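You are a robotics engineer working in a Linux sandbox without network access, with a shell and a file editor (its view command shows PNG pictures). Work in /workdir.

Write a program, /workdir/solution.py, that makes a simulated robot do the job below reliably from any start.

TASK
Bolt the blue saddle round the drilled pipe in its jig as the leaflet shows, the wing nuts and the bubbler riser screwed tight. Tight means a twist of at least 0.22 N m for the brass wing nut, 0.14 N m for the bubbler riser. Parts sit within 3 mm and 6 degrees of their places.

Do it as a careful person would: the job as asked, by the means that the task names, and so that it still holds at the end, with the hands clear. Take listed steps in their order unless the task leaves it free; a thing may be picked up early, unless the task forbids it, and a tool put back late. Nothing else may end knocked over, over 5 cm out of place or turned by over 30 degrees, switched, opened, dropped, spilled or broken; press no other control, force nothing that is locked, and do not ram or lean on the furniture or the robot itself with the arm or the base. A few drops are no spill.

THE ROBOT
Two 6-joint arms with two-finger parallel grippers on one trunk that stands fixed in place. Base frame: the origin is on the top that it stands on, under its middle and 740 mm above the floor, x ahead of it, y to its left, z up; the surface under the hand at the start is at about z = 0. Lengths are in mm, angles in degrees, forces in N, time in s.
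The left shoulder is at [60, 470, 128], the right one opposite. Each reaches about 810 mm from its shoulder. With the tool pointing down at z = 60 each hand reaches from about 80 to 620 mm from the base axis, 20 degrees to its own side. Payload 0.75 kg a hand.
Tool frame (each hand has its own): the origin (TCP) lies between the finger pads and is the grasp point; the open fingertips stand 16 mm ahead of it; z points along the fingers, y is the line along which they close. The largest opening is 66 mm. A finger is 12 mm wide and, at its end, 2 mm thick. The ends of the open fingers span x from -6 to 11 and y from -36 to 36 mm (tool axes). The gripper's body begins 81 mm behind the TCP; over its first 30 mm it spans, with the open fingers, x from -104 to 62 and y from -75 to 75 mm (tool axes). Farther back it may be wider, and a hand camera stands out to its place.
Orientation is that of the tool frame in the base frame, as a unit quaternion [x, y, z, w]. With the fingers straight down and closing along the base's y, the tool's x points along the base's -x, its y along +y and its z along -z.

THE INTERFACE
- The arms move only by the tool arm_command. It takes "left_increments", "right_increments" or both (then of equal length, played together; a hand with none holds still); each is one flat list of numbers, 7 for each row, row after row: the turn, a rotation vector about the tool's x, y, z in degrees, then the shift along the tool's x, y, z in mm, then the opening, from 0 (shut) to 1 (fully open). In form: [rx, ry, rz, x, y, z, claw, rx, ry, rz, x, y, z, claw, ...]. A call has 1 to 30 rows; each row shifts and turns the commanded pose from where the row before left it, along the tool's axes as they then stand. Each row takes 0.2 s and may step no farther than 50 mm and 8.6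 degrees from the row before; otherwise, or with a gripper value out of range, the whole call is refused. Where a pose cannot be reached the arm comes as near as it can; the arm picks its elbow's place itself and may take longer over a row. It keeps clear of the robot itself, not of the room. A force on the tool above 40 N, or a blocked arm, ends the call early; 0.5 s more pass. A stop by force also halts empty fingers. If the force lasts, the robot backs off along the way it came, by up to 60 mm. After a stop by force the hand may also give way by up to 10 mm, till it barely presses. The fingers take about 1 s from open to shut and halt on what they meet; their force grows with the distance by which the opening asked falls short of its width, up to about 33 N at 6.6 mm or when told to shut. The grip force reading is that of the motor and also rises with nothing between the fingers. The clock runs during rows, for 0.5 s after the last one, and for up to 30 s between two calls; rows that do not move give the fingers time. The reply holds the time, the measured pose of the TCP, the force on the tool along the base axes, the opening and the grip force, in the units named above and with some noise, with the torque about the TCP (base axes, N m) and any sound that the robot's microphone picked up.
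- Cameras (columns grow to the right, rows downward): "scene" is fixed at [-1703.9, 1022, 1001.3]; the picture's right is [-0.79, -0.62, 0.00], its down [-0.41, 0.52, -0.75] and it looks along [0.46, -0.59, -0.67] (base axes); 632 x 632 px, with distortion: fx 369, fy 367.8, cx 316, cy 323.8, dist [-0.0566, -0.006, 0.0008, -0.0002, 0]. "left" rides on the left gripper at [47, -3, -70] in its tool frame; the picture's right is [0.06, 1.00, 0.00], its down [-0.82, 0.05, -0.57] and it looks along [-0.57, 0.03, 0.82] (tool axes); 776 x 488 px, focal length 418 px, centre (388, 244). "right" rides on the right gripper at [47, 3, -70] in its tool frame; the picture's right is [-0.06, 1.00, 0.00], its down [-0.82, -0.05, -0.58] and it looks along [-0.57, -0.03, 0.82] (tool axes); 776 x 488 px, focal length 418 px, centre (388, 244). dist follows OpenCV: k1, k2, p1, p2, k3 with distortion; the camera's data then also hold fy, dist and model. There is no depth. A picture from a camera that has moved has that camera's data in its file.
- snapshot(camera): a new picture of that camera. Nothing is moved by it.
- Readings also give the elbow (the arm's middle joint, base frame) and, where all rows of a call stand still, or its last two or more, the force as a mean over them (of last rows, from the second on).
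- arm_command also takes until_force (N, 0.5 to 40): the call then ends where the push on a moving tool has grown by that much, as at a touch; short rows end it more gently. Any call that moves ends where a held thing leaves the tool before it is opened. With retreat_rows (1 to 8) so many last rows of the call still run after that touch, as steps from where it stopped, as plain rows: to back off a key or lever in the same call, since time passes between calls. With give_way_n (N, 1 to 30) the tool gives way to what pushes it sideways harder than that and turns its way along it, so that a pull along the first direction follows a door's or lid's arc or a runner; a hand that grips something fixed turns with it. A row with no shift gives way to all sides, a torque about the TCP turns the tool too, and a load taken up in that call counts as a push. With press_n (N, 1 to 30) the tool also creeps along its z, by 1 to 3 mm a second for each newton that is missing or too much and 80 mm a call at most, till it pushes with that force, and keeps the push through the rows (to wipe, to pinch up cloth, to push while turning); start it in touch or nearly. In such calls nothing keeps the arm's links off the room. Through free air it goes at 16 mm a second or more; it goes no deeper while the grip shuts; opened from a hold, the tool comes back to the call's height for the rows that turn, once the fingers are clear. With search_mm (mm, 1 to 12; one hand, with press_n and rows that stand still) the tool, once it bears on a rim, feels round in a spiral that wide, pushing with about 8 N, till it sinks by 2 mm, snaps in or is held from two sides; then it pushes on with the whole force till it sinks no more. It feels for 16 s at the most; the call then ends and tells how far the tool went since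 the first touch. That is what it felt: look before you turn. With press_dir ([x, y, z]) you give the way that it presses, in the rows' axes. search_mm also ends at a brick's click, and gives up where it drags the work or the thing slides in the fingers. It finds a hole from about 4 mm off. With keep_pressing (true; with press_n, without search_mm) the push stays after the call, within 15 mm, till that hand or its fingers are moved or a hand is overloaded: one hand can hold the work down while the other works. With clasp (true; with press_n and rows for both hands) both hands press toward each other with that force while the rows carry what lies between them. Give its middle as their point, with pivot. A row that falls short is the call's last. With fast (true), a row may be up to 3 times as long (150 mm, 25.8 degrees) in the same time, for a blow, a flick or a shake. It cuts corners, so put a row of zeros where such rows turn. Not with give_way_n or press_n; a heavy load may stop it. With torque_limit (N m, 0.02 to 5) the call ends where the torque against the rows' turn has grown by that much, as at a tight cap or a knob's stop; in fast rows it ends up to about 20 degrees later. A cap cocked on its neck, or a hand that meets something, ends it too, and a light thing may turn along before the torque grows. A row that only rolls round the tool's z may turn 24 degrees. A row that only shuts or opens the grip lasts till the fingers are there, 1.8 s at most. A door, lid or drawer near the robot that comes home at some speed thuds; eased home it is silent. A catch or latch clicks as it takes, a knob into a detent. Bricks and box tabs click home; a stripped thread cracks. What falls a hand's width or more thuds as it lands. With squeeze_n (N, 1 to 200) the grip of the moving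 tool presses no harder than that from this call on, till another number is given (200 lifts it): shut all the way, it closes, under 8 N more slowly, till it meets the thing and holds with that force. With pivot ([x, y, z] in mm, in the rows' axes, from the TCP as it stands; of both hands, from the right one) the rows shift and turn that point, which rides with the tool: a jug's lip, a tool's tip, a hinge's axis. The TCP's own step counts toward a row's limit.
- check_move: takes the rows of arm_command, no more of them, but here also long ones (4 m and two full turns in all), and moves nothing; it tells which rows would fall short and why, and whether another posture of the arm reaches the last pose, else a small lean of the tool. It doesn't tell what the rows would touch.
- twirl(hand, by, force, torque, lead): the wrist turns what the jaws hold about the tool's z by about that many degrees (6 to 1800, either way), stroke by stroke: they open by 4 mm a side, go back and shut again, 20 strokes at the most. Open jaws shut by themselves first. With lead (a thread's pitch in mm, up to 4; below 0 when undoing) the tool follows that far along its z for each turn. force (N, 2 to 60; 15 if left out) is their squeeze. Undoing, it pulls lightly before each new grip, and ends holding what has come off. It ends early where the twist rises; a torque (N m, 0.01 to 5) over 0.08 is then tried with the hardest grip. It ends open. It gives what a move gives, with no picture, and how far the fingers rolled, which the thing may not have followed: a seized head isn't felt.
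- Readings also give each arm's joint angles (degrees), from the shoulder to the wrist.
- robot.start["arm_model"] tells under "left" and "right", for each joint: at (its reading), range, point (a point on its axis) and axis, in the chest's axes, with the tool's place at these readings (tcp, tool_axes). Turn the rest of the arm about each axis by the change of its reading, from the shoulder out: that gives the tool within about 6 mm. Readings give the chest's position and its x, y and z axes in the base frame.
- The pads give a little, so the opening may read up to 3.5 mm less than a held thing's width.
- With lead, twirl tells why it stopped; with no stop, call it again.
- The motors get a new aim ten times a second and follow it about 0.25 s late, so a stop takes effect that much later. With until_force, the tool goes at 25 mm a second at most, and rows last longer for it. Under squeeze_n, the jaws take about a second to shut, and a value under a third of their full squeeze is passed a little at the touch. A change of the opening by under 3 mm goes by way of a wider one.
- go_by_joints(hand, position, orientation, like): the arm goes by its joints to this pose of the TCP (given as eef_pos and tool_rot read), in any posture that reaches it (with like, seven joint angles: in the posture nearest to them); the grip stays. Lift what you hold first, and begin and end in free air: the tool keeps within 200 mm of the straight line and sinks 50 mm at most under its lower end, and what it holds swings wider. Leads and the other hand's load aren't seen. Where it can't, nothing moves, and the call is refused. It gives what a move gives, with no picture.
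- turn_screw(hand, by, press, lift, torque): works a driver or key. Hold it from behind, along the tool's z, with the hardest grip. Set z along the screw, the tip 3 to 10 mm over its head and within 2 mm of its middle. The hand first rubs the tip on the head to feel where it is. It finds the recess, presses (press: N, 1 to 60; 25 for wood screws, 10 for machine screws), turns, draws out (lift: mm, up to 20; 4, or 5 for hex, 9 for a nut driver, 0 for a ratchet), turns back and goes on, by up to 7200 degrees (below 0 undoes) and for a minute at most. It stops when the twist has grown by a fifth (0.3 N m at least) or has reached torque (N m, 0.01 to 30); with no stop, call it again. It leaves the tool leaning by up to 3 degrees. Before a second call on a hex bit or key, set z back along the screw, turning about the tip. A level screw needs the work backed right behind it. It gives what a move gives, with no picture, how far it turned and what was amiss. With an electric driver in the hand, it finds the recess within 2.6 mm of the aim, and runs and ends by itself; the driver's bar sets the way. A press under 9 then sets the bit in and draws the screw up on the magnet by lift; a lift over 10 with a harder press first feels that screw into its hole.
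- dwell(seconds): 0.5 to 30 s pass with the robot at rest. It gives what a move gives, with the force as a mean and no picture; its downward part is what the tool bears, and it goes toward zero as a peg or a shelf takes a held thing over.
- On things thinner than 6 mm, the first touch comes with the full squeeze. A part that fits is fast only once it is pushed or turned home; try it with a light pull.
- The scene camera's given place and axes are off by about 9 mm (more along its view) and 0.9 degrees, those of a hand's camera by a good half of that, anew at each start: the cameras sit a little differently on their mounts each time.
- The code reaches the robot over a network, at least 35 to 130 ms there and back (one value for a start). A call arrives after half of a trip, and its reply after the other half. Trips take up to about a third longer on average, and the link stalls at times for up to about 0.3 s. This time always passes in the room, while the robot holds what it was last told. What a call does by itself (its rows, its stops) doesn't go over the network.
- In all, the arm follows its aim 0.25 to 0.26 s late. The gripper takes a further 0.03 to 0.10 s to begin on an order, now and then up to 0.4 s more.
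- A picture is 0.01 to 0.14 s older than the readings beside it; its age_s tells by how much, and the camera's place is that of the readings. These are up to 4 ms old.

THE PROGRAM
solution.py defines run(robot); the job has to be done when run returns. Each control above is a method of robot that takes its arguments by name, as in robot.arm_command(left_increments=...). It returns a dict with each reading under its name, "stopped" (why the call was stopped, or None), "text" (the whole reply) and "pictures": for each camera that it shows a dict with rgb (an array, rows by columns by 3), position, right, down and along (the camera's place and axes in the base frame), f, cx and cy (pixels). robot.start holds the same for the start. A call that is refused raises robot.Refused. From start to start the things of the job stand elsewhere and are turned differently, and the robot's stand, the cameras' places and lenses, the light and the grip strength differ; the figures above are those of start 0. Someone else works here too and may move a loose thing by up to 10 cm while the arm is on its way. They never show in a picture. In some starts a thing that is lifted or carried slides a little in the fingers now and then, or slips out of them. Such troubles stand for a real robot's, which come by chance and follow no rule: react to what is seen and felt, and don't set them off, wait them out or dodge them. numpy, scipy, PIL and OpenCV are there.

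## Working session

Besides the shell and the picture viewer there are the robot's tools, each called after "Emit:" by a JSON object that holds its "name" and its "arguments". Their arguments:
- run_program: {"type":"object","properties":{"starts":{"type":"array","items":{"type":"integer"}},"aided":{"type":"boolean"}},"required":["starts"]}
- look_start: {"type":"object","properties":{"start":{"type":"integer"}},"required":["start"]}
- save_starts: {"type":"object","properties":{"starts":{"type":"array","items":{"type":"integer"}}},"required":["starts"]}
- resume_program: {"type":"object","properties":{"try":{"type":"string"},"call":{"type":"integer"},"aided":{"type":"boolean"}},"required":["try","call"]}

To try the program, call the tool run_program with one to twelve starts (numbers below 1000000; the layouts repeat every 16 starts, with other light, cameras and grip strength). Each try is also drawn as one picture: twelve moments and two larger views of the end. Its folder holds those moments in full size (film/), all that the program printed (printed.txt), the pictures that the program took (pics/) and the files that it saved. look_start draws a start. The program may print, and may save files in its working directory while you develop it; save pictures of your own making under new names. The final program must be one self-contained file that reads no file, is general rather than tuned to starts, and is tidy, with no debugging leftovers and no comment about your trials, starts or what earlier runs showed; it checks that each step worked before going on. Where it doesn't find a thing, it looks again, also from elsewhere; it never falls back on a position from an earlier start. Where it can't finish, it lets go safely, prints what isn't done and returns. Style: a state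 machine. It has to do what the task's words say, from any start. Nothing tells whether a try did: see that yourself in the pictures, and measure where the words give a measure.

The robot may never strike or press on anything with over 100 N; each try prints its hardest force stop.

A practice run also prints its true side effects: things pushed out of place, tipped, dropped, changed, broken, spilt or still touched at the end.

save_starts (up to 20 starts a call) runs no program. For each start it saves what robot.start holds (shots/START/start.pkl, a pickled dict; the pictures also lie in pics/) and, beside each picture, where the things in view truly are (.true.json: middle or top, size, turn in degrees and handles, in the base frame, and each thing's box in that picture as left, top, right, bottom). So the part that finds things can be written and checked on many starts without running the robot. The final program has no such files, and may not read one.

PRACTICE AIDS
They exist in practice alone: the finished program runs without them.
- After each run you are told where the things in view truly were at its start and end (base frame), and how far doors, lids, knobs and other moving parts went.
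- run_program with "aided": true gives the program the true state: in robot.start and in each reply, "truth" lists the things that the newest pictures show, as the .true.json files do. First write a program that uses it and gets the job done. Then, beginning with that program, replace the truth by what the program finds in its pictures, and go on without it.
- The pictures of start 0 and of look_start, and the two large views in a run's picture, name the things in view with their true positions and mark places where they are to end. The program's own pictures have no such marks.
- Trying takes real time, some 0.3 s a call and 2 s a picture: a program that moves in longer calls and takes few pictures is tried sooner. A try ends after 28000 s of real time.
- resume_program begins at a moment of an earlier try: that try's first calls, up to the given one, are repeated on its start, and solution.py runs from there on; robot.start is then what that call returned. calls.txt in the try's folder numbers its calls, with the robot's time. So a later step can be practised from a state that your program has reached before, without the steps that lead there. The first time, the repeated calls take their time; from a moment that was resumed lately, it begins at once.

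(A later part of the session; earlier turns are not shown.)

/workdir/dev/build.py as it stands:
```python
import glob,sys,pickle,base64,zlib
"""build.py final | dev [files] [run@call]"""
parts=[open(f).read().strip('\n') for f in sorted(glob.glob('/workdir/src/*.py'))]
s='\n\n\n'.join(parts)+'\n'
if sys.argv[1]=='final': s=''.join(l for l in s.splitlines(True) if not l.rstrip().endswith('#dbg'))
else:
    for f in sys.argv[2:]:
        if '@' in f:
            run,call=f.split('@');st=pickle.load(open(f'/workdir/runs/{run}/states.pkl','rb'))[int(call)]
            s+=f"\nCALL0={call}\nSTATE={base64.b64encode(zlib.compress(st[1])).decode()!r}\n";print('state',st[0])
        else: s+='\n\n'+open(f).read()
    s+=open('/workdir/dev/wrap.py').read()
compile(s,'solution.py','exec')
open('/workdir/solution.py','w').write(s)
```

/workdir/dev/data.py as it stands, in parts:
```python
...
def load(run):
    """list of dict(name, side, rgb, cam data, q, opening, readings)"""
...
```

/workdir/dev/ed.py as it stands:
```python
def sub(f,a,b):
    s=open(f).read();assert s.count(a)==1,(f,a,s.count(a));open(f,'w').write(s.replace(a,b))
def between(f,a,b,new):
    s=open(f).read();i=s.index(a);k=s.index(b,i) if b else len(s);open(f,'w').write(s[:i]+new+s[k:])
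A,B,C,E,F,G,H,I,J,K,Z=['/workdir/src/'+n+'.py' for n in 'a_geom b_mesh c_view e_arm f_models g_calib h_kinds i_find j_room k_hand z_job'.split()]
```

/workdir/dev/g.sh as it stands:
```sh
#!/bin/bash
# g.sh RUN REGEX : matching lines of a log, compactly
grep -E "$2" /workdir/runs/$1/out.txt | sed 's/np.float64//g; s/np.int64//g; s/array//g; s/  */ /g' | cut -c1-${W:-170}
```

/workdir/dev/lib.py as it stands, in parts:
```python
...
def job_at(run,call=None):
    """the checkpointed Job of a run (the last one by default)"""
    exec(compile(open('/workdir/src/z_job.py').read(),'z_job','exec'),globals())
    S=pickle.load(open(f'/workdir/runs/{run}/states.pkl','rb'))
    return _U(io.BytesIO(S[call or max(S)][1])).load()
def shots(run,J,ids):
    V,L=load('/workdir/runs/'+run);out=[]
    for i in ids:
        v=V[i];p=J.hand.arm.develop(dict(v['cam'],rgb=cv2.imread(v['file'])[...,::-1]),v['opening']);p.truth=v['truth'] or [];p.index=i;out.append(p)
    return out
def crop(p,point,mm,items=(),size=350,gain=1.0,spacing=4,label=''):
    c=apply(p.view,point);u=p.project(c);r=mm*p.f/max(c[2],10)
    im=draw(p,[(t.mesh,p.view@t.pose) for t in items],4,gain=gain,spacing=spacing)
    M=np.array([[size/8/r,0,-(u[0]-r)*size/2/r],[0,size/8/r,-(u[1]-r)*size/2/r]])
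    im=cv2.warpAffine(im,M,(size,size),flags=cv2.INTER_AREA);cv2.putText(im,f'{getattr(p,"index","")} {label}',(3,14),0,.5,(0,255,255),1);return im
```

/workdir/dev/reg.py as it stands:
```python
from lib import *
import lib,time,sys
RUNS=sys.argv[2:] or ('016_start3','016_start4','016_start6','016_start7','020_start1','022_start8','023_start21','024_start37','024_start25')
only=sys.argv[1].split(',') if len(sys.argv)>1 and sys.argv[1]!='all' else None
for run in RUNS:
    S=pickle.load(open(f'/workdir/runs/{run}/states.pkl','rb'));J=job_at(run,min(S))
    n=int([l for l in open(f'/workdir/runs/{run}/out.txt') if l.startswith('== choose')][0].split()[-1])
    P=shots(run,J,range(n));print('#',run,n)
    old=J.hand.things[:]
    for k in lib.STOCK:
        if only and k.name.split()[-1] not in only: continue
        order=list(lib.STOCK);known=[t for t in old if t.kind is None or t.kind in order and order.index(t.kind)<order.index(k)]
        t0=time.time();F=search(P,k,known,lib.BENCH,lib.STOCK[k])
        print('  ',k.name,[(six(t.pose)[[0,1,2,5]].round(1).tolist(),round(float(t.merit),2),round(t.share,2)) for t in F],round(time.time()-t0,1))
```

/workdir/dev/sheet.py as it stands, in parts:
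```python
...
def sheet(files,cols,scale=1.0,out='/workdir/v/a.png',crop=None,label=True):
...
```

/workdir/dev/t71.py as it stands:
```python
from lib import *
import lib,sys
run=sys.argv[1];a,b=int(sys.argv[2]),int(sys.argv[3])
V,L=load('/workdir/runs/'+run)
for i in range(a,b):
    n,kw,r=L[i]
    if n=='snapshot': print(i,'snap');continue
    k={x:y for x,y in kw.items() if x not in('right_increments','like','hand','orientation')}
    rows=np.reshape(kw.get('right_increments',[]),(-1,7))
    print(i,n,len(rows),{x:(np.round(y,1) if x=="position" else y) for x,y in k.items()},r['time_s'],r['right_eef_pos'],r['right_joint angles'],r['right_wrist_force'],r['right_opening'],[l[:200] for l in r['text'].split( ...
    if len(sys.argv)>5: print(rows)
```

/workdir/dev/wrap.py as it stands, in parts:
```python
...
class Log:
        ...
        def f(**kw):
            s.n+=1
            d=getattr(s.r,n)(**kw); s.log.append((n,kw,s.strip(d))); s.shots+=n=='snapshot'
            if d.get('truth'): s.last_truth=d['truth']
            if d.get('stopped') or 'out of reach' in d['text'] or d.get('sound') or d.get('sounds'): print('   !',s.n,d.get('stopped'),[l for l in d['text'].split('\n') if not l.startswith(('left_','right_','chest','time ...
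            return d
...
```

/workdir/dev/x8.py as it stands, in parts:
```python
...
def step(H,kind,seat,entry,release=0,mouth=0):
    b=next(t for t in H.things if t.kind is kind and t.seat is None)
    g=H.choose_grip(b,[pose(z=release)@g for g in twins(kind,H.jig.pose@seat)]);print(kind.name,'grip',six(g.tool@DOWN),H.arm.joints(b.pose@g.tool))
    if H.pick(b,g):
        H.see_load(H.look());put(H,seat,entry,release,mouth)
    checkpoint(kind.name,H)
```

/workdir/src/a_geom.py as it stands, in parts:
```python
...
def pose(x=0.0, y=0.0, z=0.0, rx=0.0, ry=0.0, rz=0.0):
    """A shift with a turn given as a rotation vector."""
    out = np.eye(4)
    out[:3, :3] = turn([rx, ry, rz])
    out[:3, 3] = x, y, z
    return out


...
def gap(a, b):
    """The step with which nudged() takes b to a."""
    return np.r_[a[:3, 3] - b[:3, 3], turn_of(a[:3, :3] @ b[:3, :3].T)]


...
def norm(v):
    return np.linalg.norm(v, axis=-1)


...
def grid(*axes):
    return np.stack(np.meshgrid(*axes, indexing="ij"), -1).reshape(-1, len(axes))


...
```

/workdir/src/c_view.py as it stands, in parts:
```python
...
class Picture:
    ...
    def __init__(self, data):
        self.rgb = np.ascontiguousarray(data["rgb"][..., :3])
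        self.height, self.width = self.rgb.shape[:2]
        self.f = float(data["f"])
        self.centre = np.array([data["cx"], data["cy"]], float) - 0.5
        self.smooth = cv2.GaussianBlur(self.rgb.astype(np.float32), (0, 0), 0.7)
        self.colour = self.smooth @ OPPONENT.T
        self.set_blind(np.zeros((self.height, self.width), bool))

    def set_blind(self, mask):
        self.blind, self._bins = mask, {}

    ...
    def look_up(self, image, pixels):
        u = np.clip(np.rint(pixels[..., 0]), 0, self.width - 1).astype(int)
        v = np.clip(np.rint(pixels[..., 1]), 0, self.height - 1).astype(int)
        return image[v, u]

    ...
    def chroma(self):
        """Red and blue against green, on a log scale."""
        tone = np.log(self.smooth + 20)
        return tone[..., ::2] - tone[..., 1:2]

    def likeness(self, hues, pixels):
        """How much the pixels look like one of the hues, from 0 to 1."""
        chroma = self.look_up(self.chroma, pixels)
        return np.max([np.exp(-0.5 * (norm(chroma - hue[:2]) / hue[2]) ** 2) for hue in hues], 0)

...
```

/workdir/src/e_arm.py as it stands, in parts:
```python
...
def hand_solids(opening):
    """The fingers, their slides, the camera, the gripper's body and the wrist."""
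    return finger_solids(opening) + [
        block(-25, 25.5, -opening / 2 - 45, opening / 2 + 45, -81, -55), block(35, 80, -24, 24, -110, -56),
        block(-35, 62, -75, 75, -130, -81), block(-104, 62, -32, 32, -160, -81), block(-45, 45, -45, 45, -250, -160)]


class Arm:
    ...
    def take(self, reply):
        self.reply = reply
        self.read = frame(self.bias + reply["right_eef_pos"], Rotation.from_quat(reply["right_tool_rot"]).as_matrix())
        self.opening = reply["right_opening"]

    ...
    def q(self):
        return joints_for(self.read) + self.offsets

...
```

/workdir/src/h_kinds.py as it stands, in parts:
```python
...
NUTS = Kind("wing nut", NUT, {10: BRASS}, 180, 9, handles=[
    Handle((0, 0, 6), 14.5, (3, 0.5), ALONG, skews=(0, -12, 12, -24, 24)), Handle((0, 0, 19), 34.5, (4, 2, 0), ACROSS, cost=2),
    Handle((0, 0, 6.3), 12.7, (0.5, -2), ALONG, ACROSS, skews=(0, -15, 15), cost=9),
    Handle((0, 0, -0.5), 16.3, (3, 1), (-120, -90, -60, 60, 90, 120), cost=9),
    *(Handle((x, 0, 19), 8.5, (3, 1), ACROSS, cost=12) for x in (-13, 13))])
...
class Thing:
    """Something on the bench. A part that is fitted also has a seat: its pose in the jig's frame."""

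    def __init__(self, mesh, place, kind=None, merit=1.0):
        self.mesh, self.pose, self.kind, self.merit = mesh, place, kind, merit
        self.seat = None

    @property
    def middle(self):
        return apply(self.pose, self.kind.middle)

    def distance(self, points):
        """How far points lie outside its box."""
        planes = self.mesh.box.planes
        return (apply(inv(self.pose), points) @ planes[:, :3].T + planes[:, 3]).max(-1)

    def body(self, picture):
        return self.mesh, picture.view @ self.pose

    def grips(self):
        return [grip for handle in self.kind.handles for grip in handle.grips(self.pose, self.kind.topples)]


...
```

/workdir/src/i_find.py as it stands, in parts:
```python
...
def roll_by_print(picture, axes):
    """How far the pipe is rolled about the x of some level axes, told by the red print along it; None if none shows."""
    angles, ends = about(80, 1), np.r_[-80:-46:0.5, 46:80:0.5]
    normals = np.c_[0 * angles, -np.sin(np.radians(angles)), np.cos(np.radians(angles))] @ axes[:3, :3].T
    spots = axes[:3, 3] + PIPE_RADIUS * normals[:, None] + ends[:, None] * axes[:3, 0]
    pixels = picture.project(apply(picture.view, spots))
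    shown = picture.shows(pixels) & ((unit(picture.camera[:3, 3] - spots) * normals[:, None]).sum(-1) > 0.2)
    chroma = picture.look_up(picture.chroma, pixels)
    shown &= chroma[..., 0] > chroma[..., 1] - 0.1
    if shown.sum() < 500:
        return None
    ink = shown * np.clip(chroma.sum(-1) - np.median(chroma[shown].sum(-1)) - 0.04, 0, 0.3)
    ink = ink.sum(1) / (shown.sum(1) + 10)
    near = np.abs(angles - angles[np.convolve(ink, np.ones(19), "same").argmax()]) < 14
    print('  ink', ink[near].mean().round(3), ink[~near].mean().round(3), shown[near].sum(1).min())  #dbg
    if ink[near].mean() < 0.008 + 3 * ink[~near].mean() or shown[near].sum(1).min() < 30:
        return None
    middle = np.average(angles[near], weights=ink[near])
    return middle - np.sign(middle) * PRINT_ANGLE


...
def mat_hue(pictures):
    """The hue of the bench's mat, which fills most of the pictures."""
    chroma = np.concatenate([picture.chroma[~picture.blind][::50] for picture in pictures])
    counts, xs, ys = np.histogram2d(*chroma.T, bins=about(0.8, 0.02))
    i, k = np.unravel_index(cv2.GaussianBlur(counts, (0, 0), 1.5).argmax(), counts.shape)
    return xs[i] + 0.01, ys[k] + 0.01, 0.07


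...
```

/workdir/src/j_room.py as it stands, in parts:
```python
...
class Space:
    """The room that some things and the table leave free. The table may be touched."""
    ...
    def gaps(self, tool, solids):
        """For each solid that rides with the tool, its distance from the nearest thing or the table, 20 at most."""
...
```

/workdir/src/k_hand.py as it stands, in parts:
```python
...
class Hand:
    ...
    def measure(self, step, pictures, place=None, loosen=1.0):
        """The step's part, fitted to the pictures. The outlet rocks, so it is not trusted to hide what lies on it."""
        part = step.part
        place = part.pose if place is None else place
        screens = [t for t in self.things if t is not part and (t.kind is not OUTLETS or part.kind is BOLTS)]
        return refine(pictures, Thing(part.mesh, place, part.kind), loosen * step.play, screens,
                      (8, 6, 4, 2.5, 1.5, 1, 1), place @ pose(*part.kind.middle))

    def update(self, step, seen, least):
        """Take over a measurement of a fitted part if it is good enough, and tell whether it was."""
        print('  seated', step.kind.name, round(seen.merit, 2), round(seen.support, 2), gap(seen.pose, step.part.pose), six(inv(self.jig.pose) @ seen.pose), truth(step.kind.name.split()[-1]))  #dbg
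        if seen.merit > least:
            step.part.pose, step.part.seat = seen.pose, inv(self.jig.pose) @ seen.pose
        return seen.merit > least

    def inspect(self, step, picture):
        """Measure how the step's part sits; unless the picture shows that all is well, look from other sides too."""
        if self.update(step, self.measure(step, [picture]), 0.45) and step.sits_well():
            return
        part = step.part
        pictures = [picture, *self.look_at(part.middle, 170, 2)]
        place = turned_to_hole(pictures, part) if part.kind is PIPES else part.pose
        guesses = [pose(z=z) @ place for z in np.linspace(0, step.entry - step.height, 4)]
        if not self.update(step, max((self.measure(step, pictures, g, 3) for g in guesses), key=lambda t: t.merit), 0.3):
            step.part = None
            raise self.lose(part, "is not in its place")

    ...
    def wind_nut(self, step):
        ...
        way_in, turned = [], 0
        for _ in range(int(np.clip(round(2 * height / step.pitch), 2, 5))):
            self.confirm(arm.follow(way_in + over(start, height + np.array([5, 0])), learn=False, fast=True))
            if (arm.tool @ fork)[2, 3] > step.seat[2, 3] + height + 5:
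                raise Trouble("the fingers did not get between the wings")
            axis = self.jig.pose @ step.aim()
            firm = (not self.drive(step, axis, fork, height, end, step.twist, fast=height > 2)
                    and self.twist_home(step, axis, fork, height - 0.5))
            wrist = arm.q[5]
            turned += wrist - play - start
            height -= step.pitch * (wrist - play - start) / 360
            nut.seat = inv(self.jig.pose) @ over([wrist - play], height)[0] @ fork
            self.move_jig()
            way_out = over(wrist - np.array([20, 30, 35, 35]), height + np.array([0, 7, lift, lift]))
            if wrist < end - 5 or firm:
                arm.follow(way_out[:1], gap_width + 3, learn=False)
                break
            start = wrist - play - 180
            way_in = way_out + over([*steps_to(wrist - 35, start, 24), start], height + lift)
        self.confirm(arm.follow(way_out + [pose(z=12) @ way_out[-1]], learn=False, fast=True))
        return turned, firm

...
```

```bash
cd /workdir; W=170 dev/g.sh 025_start28 '^==|seated|wound' | tail -22; cd dev; cat > t72.py <<'EOF'
from lib import *
import lib,sys
run=sys.argv[1];ids=eval(sys.argv[2]);mm=float(sys.argv[3]) if len(sys.argv)>3 else 35
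J=job_at(run);F=pickle.load(open(f'/workdir/runs/{run}/fits.pkl','rb'));P={p.index:p for p in shots(run,J,ids)}
K={k.name:k for k in globals().values() if isinstance(k,Kind)}
ims=[]
for i in ids:
    fs=[(n,t,m) for n,vs,m,_ in F for j,t,_ in vs if j==i and (len(sys.argv)<5 or sys.argv[4] in n)]
    if not fs: ims.append(cv2.resize(P[i].rgb[...,::-1],(400,400)));continue
    n,t,m=max(fs,key=lambda f:f[2]);T=Thing(K[n].mesh,P[i].camera@t,K[n])
    ims.append(crop(P[i],T.middle,mm,[T],400,label=f'{n} {m:.2f}',spacing=2))
sheet(ims,3,1)
EOF
```

```text
 seated wing nut 0.76 0.76 [ 0.23 0.16 0.56 -0.29 0.08 3.32] [ 40.64 0.07 60.16 -0.31 -0.02 -33.98] []
 wound 904 False 0.8
== choose wing nut @ call 464 shot 100
 seated wing nut 0.72 0.74 [ 0.15 -0.24 -0.08 -0.47 -0.17 4.3 ] [ 40.57 -0.33 56.94 -0.39 -0.33 -33.3 ] []
 wound 338 True -0.4
== choose wing nut @ call 486 shot 101
 seated wing nut 0.63 0.73 [ 0.39 0.33 0.17 0.05 -0.23 4.4 ] [-39.62 0.17 56.75 0.1 -0.21 -22.23] []
 wound 17 True 0.5
== choose wing nut @ call 497 shot 102
 seated wing nut 0.32 0.37 [-0.32 0.15 -0.42 2.23 -2.8 0.17] [ 40.1 0.05 55.35 2.54 -2.53 -11.08] []
 seated wing nut 0.71 0.8 [-0.28 0.34 -0.18 -0.05 0.62 6.08] [40.13 0.24 55.59 -0.12 0.61 -5.17] []
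 wound 16 True -0.7
== choose bubbler riser @ call 513 shot 105
 seated saddle outlet 0.7 0.74 [-0.37 -0.47 -0.55 -0.37 0.83 0.24] [ 0.36 -0.45 48.64 -0.4 0.33 -89.96] []
 seated bubbler riser 0.67 0.77 [ 0.76 0.77 -1.53 0.18 0.79 0.05] [ 1.47 0.37 87.07 -0.66 0.69 -110.87] []
== choose bubbler riser @ call 542 shot 111
 seated bubbler riser 0.72 0.72 [ 0.58 -1.34 0.26 -0.98 -0.16 0.01] [ 2.07 -0.95 87.33 -1.14 -0.38 -110.86] []
 wound 754 True 0.9
== choose bubbler riser @ call 564 shot 112
 seated bubbler riser 0.71 0.71 [-1.3 0.59 1.05 0.76 0.32 -0. ] [ 0.77 -0.39 84.58 -0.96 0.57 -110.85] []
 wound 2 True 2.0
== choose @ call 575 shot 113
```

```bash
cd /workdir/dev; grep -n "smooth" ../src/*.py; python3 - <<'EOF'
from ed import *
sub(C,'''        self.smooth = cv2.GaussianBlur(self.rgb.astype(np.float32), (0, 0), 0.7)
''','')
sub(C,'''    def set_blind(self, mask):''','''    @property
    def smooth(self):
        return cv2.GaussianBlur(self.rgb.astype(np.float32), (0, 0), 0.7)

    def set_blind(self, mask):''')
sub(C,"return tone[..., ::2] - tone[..., 1:2]","return (tone[..., ::2] - tone[..., 1:2]).astype(np.float16)")
sub(C,"chroma = self.look_up(self.chroma, pixels)","chroma = self.look_up(self.chroma, pixels).astype(float)")
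sub(I,"    chroma = picture.look_up(picture.chroma, pixels)\n","    chroma = picture.look_up(picture.chroma, pixels).astype(float)\n")
sub(I,"[picture.chroma[~picture.blind][::50] for picture in pictures])","[picture.chroma[~picture.blind][::50] for picture in pictures], dtype=float)")
sub(K,'''        guesses = [pose(z=z) @ place for z in np.linspace(0, step.entry - step.height, 4)]
''','''        spins = range(0, 180, 15) if part.kind is NUTS else (0,)
        place = max((self.measure(step, pictures[-1:], place @ pose(rz=spin)) for spin in spins), key=lambda t: t.merit).pose
        guesses = [pose(z=z) @ place for z in np.linspace(0, step.entry - step.height, 4)]
''')
EOF
sed -n '/def inspect/,/def choose_place/p' ../src/k_hand.py
```

```text
../src/c_view.py:14:        self.smooth = cv2.GaussianBlur(self.rgb.astype(np.float32), (0, 0), 0.7)
../src/c_view.py:15:        self.colour = self.smooth @ OPPONENT.T
../src/c_view.py:49:        tone = np.log(self.smooth + 20)
../src/c_view.py:60:            tone = np.log(self.smooth + 30) @ (OPPONENT * np.float32([[0.6], [1.0], [1.0]])).T
../src/i_find.py:96:        hole, left, right = (picture.look_up(picture.smooth[..., 1], p).mean(1) + 10 for p in pixels)
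    def inspect(self, step, picture):
        """Measure how the step's part sits; unless the picture shows that all is well, look from other sides too."""
        if self.update(step, self.measure(step, [picture]), 0.45) and step.sits_well():
            return
        part = step.part
        pictures = [picture, *self.look_at(part.middle, 170, 2)]
        place = turned_to_hole(pictures, part) if part.kind is PIPES else part.pose
        spins = range(0, 180, 15) if part.kind is NUTS else (0,)
        place = max((self.measure(step, pictures[-1:], place @ pose(rz=spin)) for spin in spins), key=lambda t: t.merit).pose
        guesses = [pose(z=z) @ place for z in np.linspace(0, step.entry - step.height, 4)]
        if not self.update(step, max((self.measure(step, pictures, g, 3) for g in guesses), key=lambda t: t.merit), 0.3):
            step.part = None
            raise self.lose(part, "is not in its place")

    def choose_place(self, step, grip, hold, space):
```

```bash
cd /workdir/dev; python3 - <<'EOF'
from ed import *
between(K,"        spins = range(0, 180, 15)","        if not self.update(step, max(",'''        spins = range(0, 180, 15) if part.kind is NUTS else (0,)
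        guesses = [pose(z=z) @ place @ pose(rz=spin) for z, spin in grid(np.linspace(0, step.entry - step.height, 4), spins)]
''')
sub(K,'''            wrist = arm.q[5]
            turned +=''','''            wrist, astray = arm.q[5], norm(gap(arm.tool @ fork, axis)[:2]) > 3.5
            turned +=''')
sub(K,"            if wrist < end - 5 or firm:","            if wrist < end - 5 or firm or astray:")
EOF
cat > t75.py <<'EOF'
from lib import *
import lib,time
run='025_start26';J=job_at(run,473);P=shots(run,J,range(106,109));H=J.hand
step=[s for s in J.steps if s.kind is NUTS][0]
H.look_at=lambda *a:P[1:];t0=time.time()
H.inspect(step,P[0]);print(time.time()-t0)
EOF
python3 t75.py; python3 reg.py washer,grommet,pipe 024_start25 020_start1; cd ..; python3 dev/mock.py 020_start3 42 2>&1 | tail -2; python3 dev/build.py dev; cp -r src keep/src_026
nohup sh -c 'for i in $(seq 200); do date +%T; free -m | sed -n 2p; ps -eo rss,pcpu,args --sort=-rss | head -9 | cut -c1-110; sleep 30; done' > v/mon.txt 2>&1 &
```

```text
  seated wing nut 0.29 0.42 [-0.22  0.34  0.31  0.28 -0.55 -0.23] [ 40.44  -0.08  59.95   0.49  -0.4  -49.04] 
  seated wing nut 0.56 0.73 [ -0.43   0.84  -0.42   0.5   -1.25 130.43] [40.23  0.42 59.22  0.83 -0.82 81.61] 
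5.4472336769104
# 024_start25 20
  hole 0.61 [0. 0. 0. 0. 0. 0.]
   pipe [([431.4, -467.3, 12.5, 100.2], 0.77, 0.77)] 3.6
   grommet [([101.8, 33.0, -0.4, -1.2], 0.71, 0.81)] 1.9
   washer [([302.6, 60.5, 14.4, -0.5], 0.64, 0.71), ([354.7, 69.2, 16.6, 2.1], 0.64, 0.63)] 3.5
# 020_start1 20
  hole 0.66 [ 0.  0.  0.  4. -0. -0.]
   pipe [([414.9, -258.3, 23.8, 70.3], 0.86, 0.84)] 1.7
   grommet [([201.5, -72.8, -0.2, -1.5], 0.69, 0.89)] 3.3
   washer [([146.0, 125.7, 14.9, -0.5], 0.85, 0.77), ([200.9, 121.1, 14.9, -1.1], 0.81, 0.81)] 1.2
Done: the saddle is bolted round the pipe; the wing nuts and the riser are tight.
334 92 14.26096487045288
```

Emit:
{"name": "run_program", "arguments": {"starts": [53,41,16,18,20,42]}}

```text
start 53: the program ran to its end; ended at 1228 s after 882 calls; force stops 0; side effects: none; picture: runs/026_start53/film.png
truly, at the start (base frame, mm): lower saddle half middle [160.0, -40.0, 10.0], turned 0.0 degrees; drilled pipe middle [420.0, -96.0, 25.0], turned -91.0 degrees; orange grommet middle [437.0, 110.0, 10.0], turned -111.0 degrees; saddle outlet middle [109.0, -263.0, 22.0], turned 24.0 degrees; saddle bolt middle [291.0, 44.0, 15.0], turned 32.0 degrees; saddle washer middle [285.0, 107.0, 17.0], turned -93.0 degrees; saddle washer middle [340.0, 104.0, 17.0], turned -93.0 degrees; brass wing nut middle [374.0, -227.0, 12.0], turned 98.0 degrees; brass wing nut middle [344.0, -354.0, 12.0], turned -157.0 degrees; bubbler riser middle [450.0, -431.0, 44.0], turned 168.0 degrees; washer board middle [340.0, 104.0, 8.0], turned -93.0 degrees; pipe rest middle [419.0, -96.0, 11.0], turned -91.0 degrees; new diaphragm middle [270.0, 245.0, 16.0], turned -90.0 degrees; tray middle [380.0, 225.0, 12.0], turned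 -90.0 degrees; saddle leaflet middle [578.0, -156.0, 133.0], turned -90.0 degrees; test gauge middle [245.0, -600.0, 44.0], turned -90.0 degrees
truly, at the end (base frame, mm): lower saddle half middle [301.0, -191.0, 36.0], turned -90.0 degrees; drilled pipe middle [301.0, -189.0, 48.0], turned -90.0 degrees; orange grommet middle [302.0, -181.0, 75.0], turned 129.0 degrees; saddle outlet middle [109.0, -263.0, 22.0], turned 24.0 degrees; saddle bolt middle [260.0, -190.0, 51.0], turned 30.0 degrees; saddle washer middle [285.0, 107.0, 17.0], turned -93.0 degrees; saddle washer middle [340.0, 104.0, 17.0], turned -93.0 degrees; brass wing nut middle [374.0, -227.0, 12.0], turned 98.0 degrees; bubbler riser middle [450.0, -431.0, 44.0], turned 168.0 degrees; washer board middle [340.0, 104.0, 8.0], turned -93.0 degrees; tray middle [380.0, 225.0, 12.0], turned -90.0 degrees; new diaphragm middle [270.0, 245.0, 16.0], turned -90.0 degrees; torn diaphragm middle [440.0, 330.0, 16.0], turned -90.0 degrees; pipe rest middle [421.0, -96.0, 11.0], turned -91.0 degrees; valve leaflet middle [629.0, 460.0, 133.0], turned -90.0 degrees; green valve bonnet middle [350.0, 650.0, 29.0], turned -90.0 degrees
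>> give_up grommet 1222.8
Not done: grommet, saddle outlet, washer, washer, wing nut, wing nut, bubbler riser - no grommet is to be seen
 cpu 198

start 41: the program ran to its end; ended at 993 s after 676 calls; force stops 3, the hardest at 42 N; side effects: none; picture: runs/026_start41/film.png
truly, at the start (base frame, mm): lower saddle half middle [175.0, -68.0, 10.0], turned 18.0 degrees; drilled pipe middle [437.0, -463.0, 17.0], turned -79.0 degrees; saddle outlet middle [76.0, -314.0, 22.0], turned 13.0 degrees; bubbler riser middle [259.0, -335.0, 44.0], turned -7.0 degrees; valve leaflet middle [629.0, 460.0, 133.0], turned -90.0 degrees; torn diaphragm middle [440.0, 330.0, 16.0], turned -90.0 degrees; green valve bonnet middle [350.0, 650.0, 29.0], turned -90.0 degrees; pipe rest middle [425.0, -190.0, 11.0], turned -90.0 degrees; tray middle [380.0, 225.0, 12.0], turned -90.0 degrees; new diaphragm middle [270.0, 245.0, 16.0], turned -90.0 degrees; pump parts board middle [160.0, -600.0, 10.0], turned -90.0 degrees; saddle leaflet middle [622.0, -89.0, 133.0], turned -90.0 degrees
truly, at the end (base frame, mm): lower saddle half middle [175.0, -68.0, 10.0], turned 18.0 degrees; drilled pipe middle [437.0, -463.0, 17.0], turned -79.0 degrees; saddle outlet middle [76.0, -314.0, 22.0], turned 13.0 degrees; saddle bolt middle [370.0, -133.0, 5.0], turned 4.0 degrees; saddle bolt middle [340.0, -190.0, 51.0], turned -151.0 degrees; bubbler riser middle [259.0, -335.0, 44.0], turned -7.0 degrees; pipe rest middle [425.0, -190.0, 11.0], turned -90.0 degrees; washer board middle [357.0, 74.0, 8.0], turned -75.0 degrees; saddle leaflet middle [622.0, -89.0, 133.0], turned -90.0 degrees; valve leaflet middle [629.0, 460.0, 133.0], turned -90.0 degrees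; torn diaphragm middle [440.0, 330.0, 16.0], turned -90.0 degrees; green valve bonnet middle [350.0, 650.0, 29.0], turned -90.0 degrees; tray middle [380.0, 225.0, 12.0], turned -90.0 degrees; new diaphragm middle [270.0, 245.0, 16.0], turned -90.0 degrees
>> give_up bolt 984.7
Not done: bolt, lower saddle half, pipe, grommet, saddle outlet, washer, washer, wing nut, wing nut, bubbler riser - the bolt can't be gripped where it lies
 cpu 251

start 16: the program ran to its end; ended at 1348 s after 976 calls; force stops 0; side effects: none; picture: runs/026_start16/film.png
truly, at the start (base frame, mm): lower saddle half middle [94.0, -146.0, 10.0], turned 149.0 degrees; drilled pipe middle [470.0, -127.0, 17.0], turned 90.0 degrees; saddle outlet middle [212.0, -448.0, 22.0], turned 105.0 degrees; brass wing nut middle [330.0, -552.0, 12.0], turned 142.0 degrees; bubbler riser middle [434.0, -507.0, 44.0], turned -47.0 degrees; test gauge middle [245.0, -600.0, 44.0], turned -90.0 degrees; valve leaflet middle [629.0, 460.0, 133.0], turned -90.0 degrees; torn diaphragm middle [440.0, 330.0, 16.0], turned -90.0 degrees; green valve bonnet middle [350.0, 650.0, 29.0], turned -90.0 degrees; pump parts board middle [160.0, -600.0, 10.0], turned -90.0 degrees; tray middle [380.0, 225.0, 12.0], turned -90.0 degrees; new diaphragm middle [270.0, 245.0, 16.0], turned -90.0 degrees; pipe rest middle [425.0, -190.0, 11.0], turned -90.0 degrees; saddle leaflet middle [607.0, -191.0, 133.0], turned -91.0 degrees; washer board middle [376.0, 119.0, 8.0], turned -90.0 degrees
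truly, at the end (base frame, mm): lower saddle half middle [299.0, -190.0, 36.0], turned 90.0 degrees; drilled pipe middle [299.0, -189.0, 48.0], turned 90.0 degrees; saddle outlet middle [300.0, -189.0, 72.0], turned 90.0 degrees; bubbler riser middle [434.0, -507.0, 44.0], turned -47.0 degrees; test gauge middle [245.0, -600.0, 44.0], turned -90.0 degrees; check spring middle [185.0, -573.0, 17.0], turned -90.0 degrees; check spring middle [185.0, -627.0, 17.0], turned -90.0 degrees; check ball middle [130.0, -573.0, 17.0], turned -90.0 degrees; pump parts board middle [160.0, -600.0, 10.0], turned -90.0 degrees; orange barrel seal middle [75.0, -600.0, 18.0], turned -90.0 degrees; valve leaflet middle [629.0, 460.0, 133.0], turned -90.0 degrees; torn diaphragm middle [440.0, 330.0, 16.0], turned -90.0 degrees; green valve bonnet middle [350.0, 650.0, 29.0], turned -90.0 degrees; brass check cap middle [70.0, -772.0, 10.0], turned -90.0 degrees; pump block middle [211.0, -835.0, 60.0], turned -90.0 degrees; tray middle [380.0, 225.0, 12.0], turned -90.0 degrees
>> give_up wing nut 1342.0
Not done: wing nut, wing nut, bubbler riser - no wing nut is to be seen
 cpu 252

start 18: the program ran to its end; ended at 264 s after 185 calls; force stops 0; side effects: none; picture: runs/026_start18/film.png
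truly, at the start (base frame, mm): lower saddle half middle [182.0, 92.0, 10.0], turned 134.0 degrees; drilled pipe middle [429.0, -124.0, 25.0], turned -97.0 degrees; orange grommet middle [422.0, 98.0, 19.0], turned -56.0 degrees; saddle outlet middle [140.0, -306.0, 22.0], turned 106.0 degrees; saddle bolt middle [384.0, 15.0, 15.0], turned -9.0 degrees; saddle washer middle [283.0, 115.0, 17.0], turned -92.0 degrees; saddle bolt middle [450.0, -327.0, 15.0], turned 166.0 degrees; saddle washer middle [338.0, 113.0, 17.0], turned -92.0 degrees; brass wing nut middle [498.0, -419.0, 12.0], turned -3.0 degrees; brass wing nut middle [358.0, -414.0, 12.0], turned 123.0 degrees; bubbler riser middle [228.0, -453.0, 44.0], turned -104.0 degrees; washer board middle [338.0, 113.0, 8.0], turned -92.0 degrees; pipe rest middle [428.0, -124.0, 11.0], turned -97.0 degrees; new diaphragm middle [270.0, 245.0, 16.0], turned -90.0 degrees; tray middle [380.0, 225.0, 12.0], turned -90.0 degrees; test gauge middle [245.0, -600.0, 44.0], turned -90.0 degrees
truly, at the end (base frame, mm): lower saddle half middle [101.0, 114.0, 10.0], turned 133.0 degrees; drilled pipe middle [429.0, -124.0, 25.0], turned -97.0 degrees; orange grommet middle [422.0, 98.0, 19.0], turned -56.0 degrees; saddle outlet middle [140.0, -306.0, 22.0], turned 106.0 degrees; saddle bolt middle [260.0, -190.0, 51.0], turned -30.0 degrees; saddle washer middle [283.0, 115.0, 17.0], turned -92.0 degrees; saddle washer middle [338.0, 113.0, 17.0], turned -92.0 degrees; bubbler riser middle [228.0, -453.0, 44.0], turned -104.0 degrees; valve leaflet middle [629.0, 460.0, 133.0], turned -90.0 degrees; torn diaphragm middle [440.0, 330.0, 16.0], turned -90.0 degrees; green valve bonnet middle [350.0, 650.0, 29.0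], turned -90.0 degrees; tray middle [380.0, 225.0, 12.0], turned -90.0 degrees; washer board middle [338.0, 113.0, 8.0], turned -92.0 degrees; new diaphragm middle [270.0, 245.0, 16.0], turned -90.0 degrees
>> give_up lower saddle half 260.0
Not done: lower saddle half, pipe, grommet, saddle outlet, washer, washer, wing nut, wing nut, bubbler riser - there is no free way
 cpu 50

start 20: the program ran to its end; ended at 564 s after 427 calls; force stops 0; side effects: none; picture: runs/026_start20/film.png
truly, at the start (base frame, mm): lower saddle half middle [152.0, -136.0, 10.0], turned -28.0 degrees; drilled pipe middle [420.0, -174.0, 25.0], turned -91.0 degrees; saddle outlet middle [509.0, -514.0, 22.0], turned -5.0 degrees; bubbler riser middle [360.0, -493.0, 44.0], turned -151.0 degrees; valve leaflet middle [629.0, 460.0, 133.0], turned -90.0 degrees; torn diaphragm middle [440.0, 330.0, 16.0], turned -90.0 degrees; green valve bonnet middle [350.0, 650.0, 29.0], turned -90.0 degrees; test gauge middle [245.0, -600.0, 44.0], turned -90.0 degrees; tray middle [380.0, 225.0, 12.0], turned -90.0 degrees; new diaphragm middle [270.0, 245.0, 16.0], turned -90.0 degrees; pipe rest middle [419.0, -174.0, 11.0], turned -91.0 degrees; pump parts board middle [160.0, -600.0, 10.0], turned -90.0 degrees; saddle leaflet middle [607.0, -117.0, 133.0], turned -87.0 degrees; pump leaflet middle [459.0, -835.0, 133.0], turned -90.0 degrees; washer board middle [352.0, 119.0, 8.0], turned -87.0 degrees; orange barrel seal middle [75.0, -600.0, 18.0], turned -90.0 degrees
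truly, at the end (base frame, mm): drilled pipe middle [300.0, -190.0, 48.0], turned -90.0 degrees; saddle outlet middle [299.0, -190.0, 72.0], turned 90.0 degrees; brass wing nut middle [190.0, -471.0, 12.0], turned 137.0 degrees; bubbler riser middle [360.0, -493.0, 44.0], turned -151.0 degrees; test gauge middle [245.0, -600.0, 44.0], turned -90.0 degrees; check ball middle [130.0, -573.0, 17.0], turned -90.0 degrees; pump parts board middle [160.0, -600.0, 10.0], turned -90.0 degrees; orange barrel seal middle [75.0, -600.0, 18.0], turned -90.0 degrees; brass check cap middle [70.0, -710.0, 10.0], turned -90.0 degrees; valve leaflet middle [629.0, 460.0, 133.0], turned -90.0 degrees; torn diaphragm middle [440.0, 330.0, 16.0], turned -90.0 degrees; green valve bonnet middle [350.0, 650.0, 29.0], turned -90.0 degrees; brass check cap middle [70.0, -772.0, 10.0], turned -90.0 degrees; tray middle [380.0, 225.0, 12.0], turned -90.0 degrees; pump block middle [211.0, -835.0, 60.0], turned -90.0 degrees; new diaphragm middle [270.0, 245.0, 16.0], turned -90.0 degrees
>> give_up wing nut 560.7
Not done: wing nut, wing nut, bubbler riser - the arm was stopped
 cpu 96

start 42: the program ran to its end; ended at 965 s after 648 calls; force stops 0; side effects: none; picture: runs/026_start42/film.png
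truly, at the start (base frame, mm): lower saddle half middle [188.0, -115.0, 10.0], turned -67.0 degrees; drilled pipe middle [426.0, -352.0, 25.0], turned -85.0 degrees; saddle outlet middle [186.0, -487.0, 22.0], turned -1.0 degrees; bubbler riser middle [201.0, -301.0, 44.0], turned -89.0 degrees; green valve bonnet middle [350.0, 550.0, 29.0], turned -90.0 degrees; pipe rest middle [425.0, -352.0, 11.0], turned -85.0 degrees; valve leaflet middle [629.0, 360.0, 133.0], turned -90.0 degrees; saddle leaflet middle [601.0, -302.0, 133.0], turned -88.0 degrees; torn diaphragm middle [440.0, 230.0, 16.0], turned -90.0 degrees; pump parts board middle [160.0, -700.0, 10.0], turned -90.0 degrees; tray middle [380.0, 125.0, 12.0], turned -90.0 degrees; new diaphragm middle [270.0, 145.0, 16.0], turned -90.0 degrees
truly, at the end (base frame, mm): drilled pipe middle [300.0, -291.0, 48.0], turned -90.0 degrees; saddle outlet middle [301.0, -290.0, 72.0], turned 90.0 degrees; saddle bolt middle [260.0, -290.0, 51.0], turned -36.0 degrees; saddle washer middle [260.0, -290.0, 56.0], turned 149.0 degrees; brass wing nut middle [260.0, -290.0, 69.0], turned 132.0 degrees; bubbler riser middle [301.0, -290.0, 127.0], turned 57.0 degrees; green valve bonnet middle [350.0, 550.0, 29.0], turned -90.0 degrees; valve leaflet middle [629.0, 360.0, 133.0], turned -90.0 degrees; torn diaphragm middle [440.0, 230.0, 16.0], turned -90.0 degrees; pipe rest middle [425.0, -352.0, 11.0], turned -85.0 degrees; saddle leaflet middle [601.0, -302.0, 133.0], turned -88.0 degrees; tray middle [380.0, 125.0, 12.0], turned -90.0 degrees; new diaphragm middle [270.0, 145.0, 16.0], turned -90.0 degrees; washer board middle [298.0, -8.0, 8.0], turned -90.0 degrees
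>> finish None 963.9
Done: the saddle is bolted round the pipe; the wing nuts and the riser are tight.
 cpu 111
```

```bash
cd /workdir; pkill -f 'seq 200'; sed -n '1,400p' v/mon.txt | awk 'NR%66<=11' | head -40 | cut -c1-130; for s in 53 41 16 18 20 42; do echo "# $s"; W=130 dev/g.sh 026_start$s 'TROUBLE|wound|!|slid|along|CRASH|refused' | uniq -c | head -30; done
```

```text
00:14:08
Mem:            3991         373        3490          13         352        3618
  RSS %CPU COMMAND
13732  0.3 /process_api --firecracker-init --addr 0.0.0.0:2024 --max-ws-buffer-size 32768 --block-local-connec
 5064  0.0 bash /dev/fd/3
 4232  0.0 sh -c for i in $(seq 200); do date +%T; free -m | sed -n 2p; ps -eo rss,pcpu,args --sort=-rss | hea
 3960  0.0 ps -eo rss,pcpu,args --sort=-rss
 3308  0.0 cut -c1-110
 3216  0.0 head -9
 1052  0.0 line_io_tools/binary_backend --uid 1000 --gid 1000 --startup-timeout 60 --env {"AWS_CA_BUNDLE": "/e
00:17:08
Mem:            3991        1862        1956          13         397        2129
  RSS %CPU COMMAND
20036  0.3 /process_api --firecracker-init --addr 0.0.0.0:2024 --max-ws-buffer-size 32768 --block-local-connec
00:20:09
Mem:            3991        2681        1164          13         372        1310
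  RSS %CPU COMMAND
20412  0.3 /process_api --firecracker-init --addr 0.0.0.0:2024 --max-ws-buffer-size 32768 --block-local-connec
00:23:09
Mem:            3991        2314        1538          13         365        1677
  RSS %CPU COMMAND
# 53
      1 TROUBLE the grommet is not where it was
      1  slid? 0.46 0.64 [-0.56 -0. -2.06 -0.07 -2.04 -0.11]
      1 TROUBLE the grommet is not in its place
      7 TROUBLE no grommet is to be seen
# 41
      1  slid? 0.3 0.29 [ -3.34 0.52 6.79 -1.09 -24.77 -1.42]
      1  slid? 0.28 0.42 [ -3.94 -2.04 6.15 3.44 -26.62 0.69]
      1  slid? 0.38 0.34 [-12.6 -1.23 -7.85 1.2 -29.61 4.08]
      1  slid? 0.42 0.34 [-14.89 -1.39 -13.86 1.3 -38.72 4.7 ]
      1  slid? 0.19 0.48 [-17.31 -0.51 -1.49 0.19 -23.59 2.71]
      1  slid? 0.12 0.32 [15.13 0.63 -0.16 -2.11 16.17 2.82]
      1  slid? 0.27 0.37 [15.54 -0.25 -1.02 0.59 17.72 -2.07]
      1  slid? 0.21 0.48 [ 1.69 -0.4 -7.84 -1.27 -7.69 -3.02]
      1  ! 136 stopped in row 2 (right hand): the force on the tool passed its limit at 40 N (the readings are from after the stop); the c
      1  slid? 0.46 0.54 [ 4.02 -0.18 -3.51 0.25 2.51 -0.07]
      1  ! 151 stopped in row 2 (right hand): the force on the tool passed its limit at 40 N (the readings are from after the stop); the c
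      1  ! 174 stopped in row 3 (right hand): the force on the tool passed its limit at 42 N (the readings are from after the stop); the c
      1 TROUBLE the arm was stopped
      1 TROUBLE no bolt is to be seen
      1 TROUBLE the bolt sits badly
      1 TROUBLE the bolt is not where it was
      2 TROUBLE the bolt can't be gripped where it lies
      1  slid? 0.33 0.32 [ 2.35 0.33 -8.37 -1.12 -6.34 -1.1 ]
      1  slid? 0.39 0.37 [ -9.08 -0. -10.18 -0.04 -37.61 -0.01]
      1  slid? 0.44 0.46 [ 2.24 0. -1.63 0.83 -12.51 3.58]
      1  slid? 0.48 0.37 [ -5.77 0.28 -0.12 -0.39 -24.74 1.1 ]
      3 TROUBLE the bolt can't be gripped where it lies
# 16
      1  slid? 0.42 0.63 [ 2.74 -0.12 0.78 0.23 0.2 0.15]
      1  slid? 0.41 0.71 [ 2.85 0.07 0.25 -0.2 -0.36 0.43]
      1  slid? 0.34 0.53 [-11.19 -0.51 -1.19 1.53 -18.04 -4.84]
      1  slid? 0.37 0.37 [ -0.19 0. -0.19 -0.04 -11.25 0.13]
      1  slid? 0.39 0.39 [ -0.05 0.02 -0.28 0.04 -10.29 0.33]
      1  slid? 0.39 0.39 [-0.08 0. -0.06 -0.02 -6.84 0.21]
      1  slid? 0.39 0.39 [-0.03 0.03 -0.16 0.02 -6.69 0.67]
      1  slid? 0.4 0.4 [ 0.02 0.02 -0.05 0.06 -1.53 0.06]
      1 TROUBLE the wing nut is not in its place
      9 TROUBLE no wing nut is to be seen
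# 18
      1 TROUBLE the lower saddle half is not where it was
      9 TROUBLE there is no free way
# 20
      1  ! 362 None ["right hand out of reach, approached as far as the arm can: row 2 (row 2: the arm would meet the robot's body; short 
      1 TROUBLE the arm was stopped
      1  ! 369 None ["right hand out of reach, approached as far as the arm can: row 2 (row 2: the arm would meet the robot's body; short 
      1 TROUBLE the arm was stopped
      1  ! 376 None ["right hand out of reach, approached as far as the arm can: row 2 (row 2: the arm would meet the robot's body; short 
      1 TROUBLE the arm was stopped
      1  ! 383 None ["right hand out of reach, approached as far as the arm can: row 2 (row 2: the arm would meet the robot's body; short 
      1 TROUBLE the arm was stopped
      1  ! 390 None ["right hand out of reach, approached as far as the arm can: row 2 (row 2: the arm would meet the robot's body; short 
      1 TROUBLE the arm was stopped
      1  ! 397 None ["right hand out of reach, approached as far as the arm can: row 2 (row 2: the arm would meet the robot's body; short 
      1 TROUBLE the arm was stopped
      1  ! 404 None ["right hand out of reach, approached as far as the arm can: row 2 (row 2: the arm would meet the robot's body; short 
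      1 TROUBLE the arm was stopped
      1  ! 411 None ["right hand out of reach, approached as far as the arm can: row 2 (row 2: the arm would meet the robot's body; short 
      1 TROUBLE the arm was stopped
      1  ! 418 None ["right hand out of reach, approached as far as the arm can: row 2 (row 2: the arm would meet the robot's body; short 
      1 TROUBLE the arm was stopped
      1  ! 425 None ["right hand out of reach, approached as far as the arm can: row 2 (row 2: the arm would meet the robot's body; short 
      1 TROUBLE the arm was stopped
# 42
      1  slid? 0.22 0.77 [ -9.7 0.19 -5.89 -0.2 -20.62 -0.12]
      1  wound 827 False 4.0
      1  wound 824 False 3.8
      1  wound 904 False 1.1
      1  wound 903 False 0.8
      1  ! 538 stopped in row 19 (right hand): the torque grew by the amount asked; the commanded pose is now the measured one ["right joi
      1  wound 319 True -0.1
      1  ! 557 stopped in row 9 (right hand): the torque grew by the amount asked; the commanded pose is now the measured one ["right join
      1  wound 19 True 1.4
      1  ! 568 stopped in row 9 (right hand): the torque grew by the amount asked; the commanded pose is now the measured one ["right join
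      1  wound 18 True 0.8
      1  ! 630 stopped in row 15 (right hand): the torque grew by the amount asked; the commanded pose is now the measured one ["right joi
      1  wound 747 True 1.2
      1  ! 642 stopped in row 2 (right hand): the torque grew by the amount asked; the commanded pose is now the measured one ["right join
      1  wound 2 True 1.2
```

```bash
cd /workdir; W=200 dev/g.sh 026_start18 '.' | awk '/>> fetch lower/{f=1} f' | head -30; echo; W=420 dev/g.sh 026_start20 '.' | awk '/>> fetch wing/{f=1} f' | head -16; cd dev; python3 t71.py 026_start20 358 365 | cut -c1-200; cat ../src/d_kin.py
```

```text
>> fetch lower saddle half 183.3
 grip lower saddle half 3.4 (([0. , 0. , 3.5]), ([ 2.5, 0. , 14. ]), ((-90), (-12), (0), (0)))
 pick 16 True 0.01 0.05 [ 1.09 1.01 -0.91 -1.14 1.11 -1.33]
TROUBLE the lower saddle half is not where it was
>> recover lower saddle half 189.1
>> choose lower saddle half 191.8
== choose lower saddle half @ call 133 shot 36
>> fetch lower saddle half 191.8
>> find lower saddle half 191.8
 hint lower saddle half [ 90.27 117.71 -0.34 0.15 -0.02 134.33] 0 0.84 0.9
TROUBLE there is no free way
>> recover lower saddle half 202.5
>> choose lower saddle half 206.8
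== choose lower saddle half @ call 144 shot 39
>> fetch lower saddle half 206.8
>> find lower saddle half 206.8
 hint lower saddle half [ 90.95 118.75 -0.11 0.18 -0. 134.09] 0 0.74 0.93
 found lower saddle half [(([ 90.18, 117.48, 0.11, 0.14, 0.18, 134.38]), 0, (0.89))]
>> fetch lower saddle half 249.5
 grip lower saddle half 7.3 (([ 0., -21., 17.]), ([ 2.5, 0. , 10. ]), ((-90), (-12), (0), (0)))
TROUBLE there is no free way
>> recover lower saddle half 249.5
>> choose lower saddle half 253.1
== choose lower saddle half @ call 177 shot 53
>> fetch lower saddle half 253.1
 grip lower saddle half 7.3 (([ 0., -21., 17.]), ([ 2.5, 0. , 10. ]), ((-90), (-12), (0), (0)))
TROUBLE there is no free way
>> recover lower saddle half 253.1
>> choose lower saddle half 254.2
== choose lower saddle half @ call 178 shot 53

>> fetch wing nut 430.0
 grip wing nut 3.7 (([0., 0., 6.]), ([ 2.5, 0. , 13. ]), ((0), (12), (0), (0)))
 pick 16 True 0.79 0.87 [-0.01 -0.04 -0.11 -0.33 0.06 0.23]
 pick 2 True 0.84 0.85 [ 0.07 0.1 0.08 0.15 0.07 -0.12]
 settled [-0.4 -0.15 0.52 -0.16 0.04 -0.29]
 shut 13.5 32.8 [-0.31 -0.13 0.32 -0.07 -0.09 -0.16]
 load 0.81 13.5 [-0. 0. -0.39 -0.19 -0.92 0.08]
>> fit wing nut 450.1
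 load 0.84 13.5 [ 0.18 -0.06 -0.43 0.14 -0.12 0.19]
 seated bolt 0.0 0.0 [ 0. 0. 0. 0. -0. 0.] [39.95 -0.04 34.91 0.18 -0.44 -3.42] []
 load 0.79 13.5 [ 0.15 -0.04 -0.1 0.06 0.32 0.1 ]
 gate 10 (0, 0) [-0. 0.] jig 0.8450665186532491 [ 0.18 0.18 12.16 -0.14 -0.06 -0.36]
 at [-0.14 0.39 7.53 -0.5 0.28 -0.27] [-1.4, -1.3, 2.7]
 regrip 13.5 [ -0.27 -0.07 5.89 -0.35 -0.27 -178.31] []
 drive True 3.5 160.0 [0.04, 0.1, 0.07] [1.4, 0.7, -0.9] [-0.03 -0.31 5. ] 13.5 []
>> check wing nut 484.8
358 snap
359 arm_command 19 {'fast': True} 491.4 [213.6, -489.4, 62.8] [-21.4, -13.9, 0.0, 142.6, 11.5, 72.6, 16.4] [0.4, -0.3, 1.7] 65.7 
360 go_by_joints 0 {'position': array([ 214.2, -489.6,   62.6])} 492.3 [213.5, -489.5, 61.8] [-21.4, -13.6, 0.0, 142.6, 11.5, 72.4, 16.4] [0.1, 0.2, 0.7] 65.7 
361 snap
362 arm_command 3 {} 493.5 [209.4, -485.6, 45.9] [-20.8, -12.3, 0.0, 145.3, 12.0, 68.1, 16.0] [0.0, -0.2, 1.7] 44.9 
363 arm_command 1 {} 494.3 [208.5, -484.9, 45.3] [-20.7, -12.2, 0.0, 145.4, 12.0, 68.0, 16.0] [0.6, -0.8, 0.6] 50.8 
364 arm_command 5 {} 495.9 [208.4, -484.0, 95.3] [-20.4, -20.0, 0.0, 140.3, 11.3, 80.4, 18.4] [-0.8, -0.6, -2.3] 50.8 
# ---------------------------------------------------------------- the right arm's kinematics

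SHOULDER = np.array([60.0, -470.0, 128.0])
UPPER_ARM, FOREARM, HAND = np.array([60.0, 0.0, 300.0]), 300.0, 200.0
JOINT_LOW = np.array([-175.0, -104.0, 2.0, -175.0, -105.0, -175.0])
JOINT_HIGH = np.array([175.0, 70.0, 178.0, 175.0, 126.0, 175.0])
CAMERA_MOUNT = pose(47.3, 2.8, -69.95, -26.88, -28.45, 90.24)


def forward(q):
    return (pose(*SHOULDER, rz=q[0]) @ pose(ry=q[1]) @ pose(*UPPER_ARM, ry=q[2]) @ pose(z=FOREARM, rz=q[3])
            @ pose(ry=q[4]) @ pose(z=HAND, rz=q[5]))


def joints_for(tool):
    """Elbow-up joint angles for a tool pose; beyond its reach, those of the stretched arm."""
    wrist = tool[:3, 3] - HAND * tool[:3, 2] - SHOULDER
    upper, span = norm(UPPER_ARM), norm(wrist)
    swing = np.degrees(np.arctan2(wrist[1], wrist[0]))
    dip = np.degrees(np.arctan2(norm(wrist[:2]), wrist[2]))
    at_shoulder, at_wrist = (np.degrees(np.arccos(np.clip((a * a + span * span - b * b) / (2 * a * span), -1, 1)))
                             for a, b in ((upper, FOREARM), (FOREARM, upper)))
    lift = dip - at_shoulder - np.degrees(np.arctan2(UPPER_ARM[0], UPPER_ARM[2]))
    rest = (turn([0, 0, swing]) @ turn([0, dip + at_wrist, 0])).T @ tool[:3, :3]
    return np.r_[swing, lift, dip + at_wrist - lift, np.degrees(
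        [np.arctan2(rest[1, 2], rest[0, 2]), np.arccos(np.clip(rest[2, 2], -1, 1)), np.arctan2(rest[2, 1], -rest[2, 0])])]
```

```bash
cd /workdir/dev; python3 - <<'EOF'
from lib import *
V,L=load('/workdir/runs/026_start20')
print([l for l in L[362][2]['text'].split('\n') if 'reach' in l])
J=job_at('026_start20');A=J.hand.arm
A.take(L[362][2]);T=A.read;print(T)
S=Space(J.hand.things[:1]);print(S.gaps(A.tool,hand_solids(45)))
import glob
for f in sorted(glob.glob('/workdir/runs/*/out.txt')):
    n=[l for l in open(f) if 'out of reach' in l]
    if n: print(f,len(n),n[0][:330])
EOF
grep -rn "check_move" --include=*.py . | head -5
```

```text
["right hand out of reach, approached as far as the arm can: row 2 (row 2: the arm would meet the robot's body; short by 6.0 mm and 0.0 degrees)"]
[[  -0.67    0.69   -0.26  210.18]
 [   0.63    0.72    0.3  -486.09]
 [   0.39    0.04   -0.92   45.34]
 [   0.      0.      0.      1.  ]]
[18.49 20.   20.   20.   20.   20.   20.   20.   20.  ]
/workdir/runs/026_start20/out.txt 10    ! 362 None ["right hand out of reach, approached as far as the arm can: row 2 (row 2: the arm would meet the robot's body; short by 6.0 mm and 0.0 degrees)", "right joints allow a turn about the tool's z of: [10.0, -100.0]"]
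```

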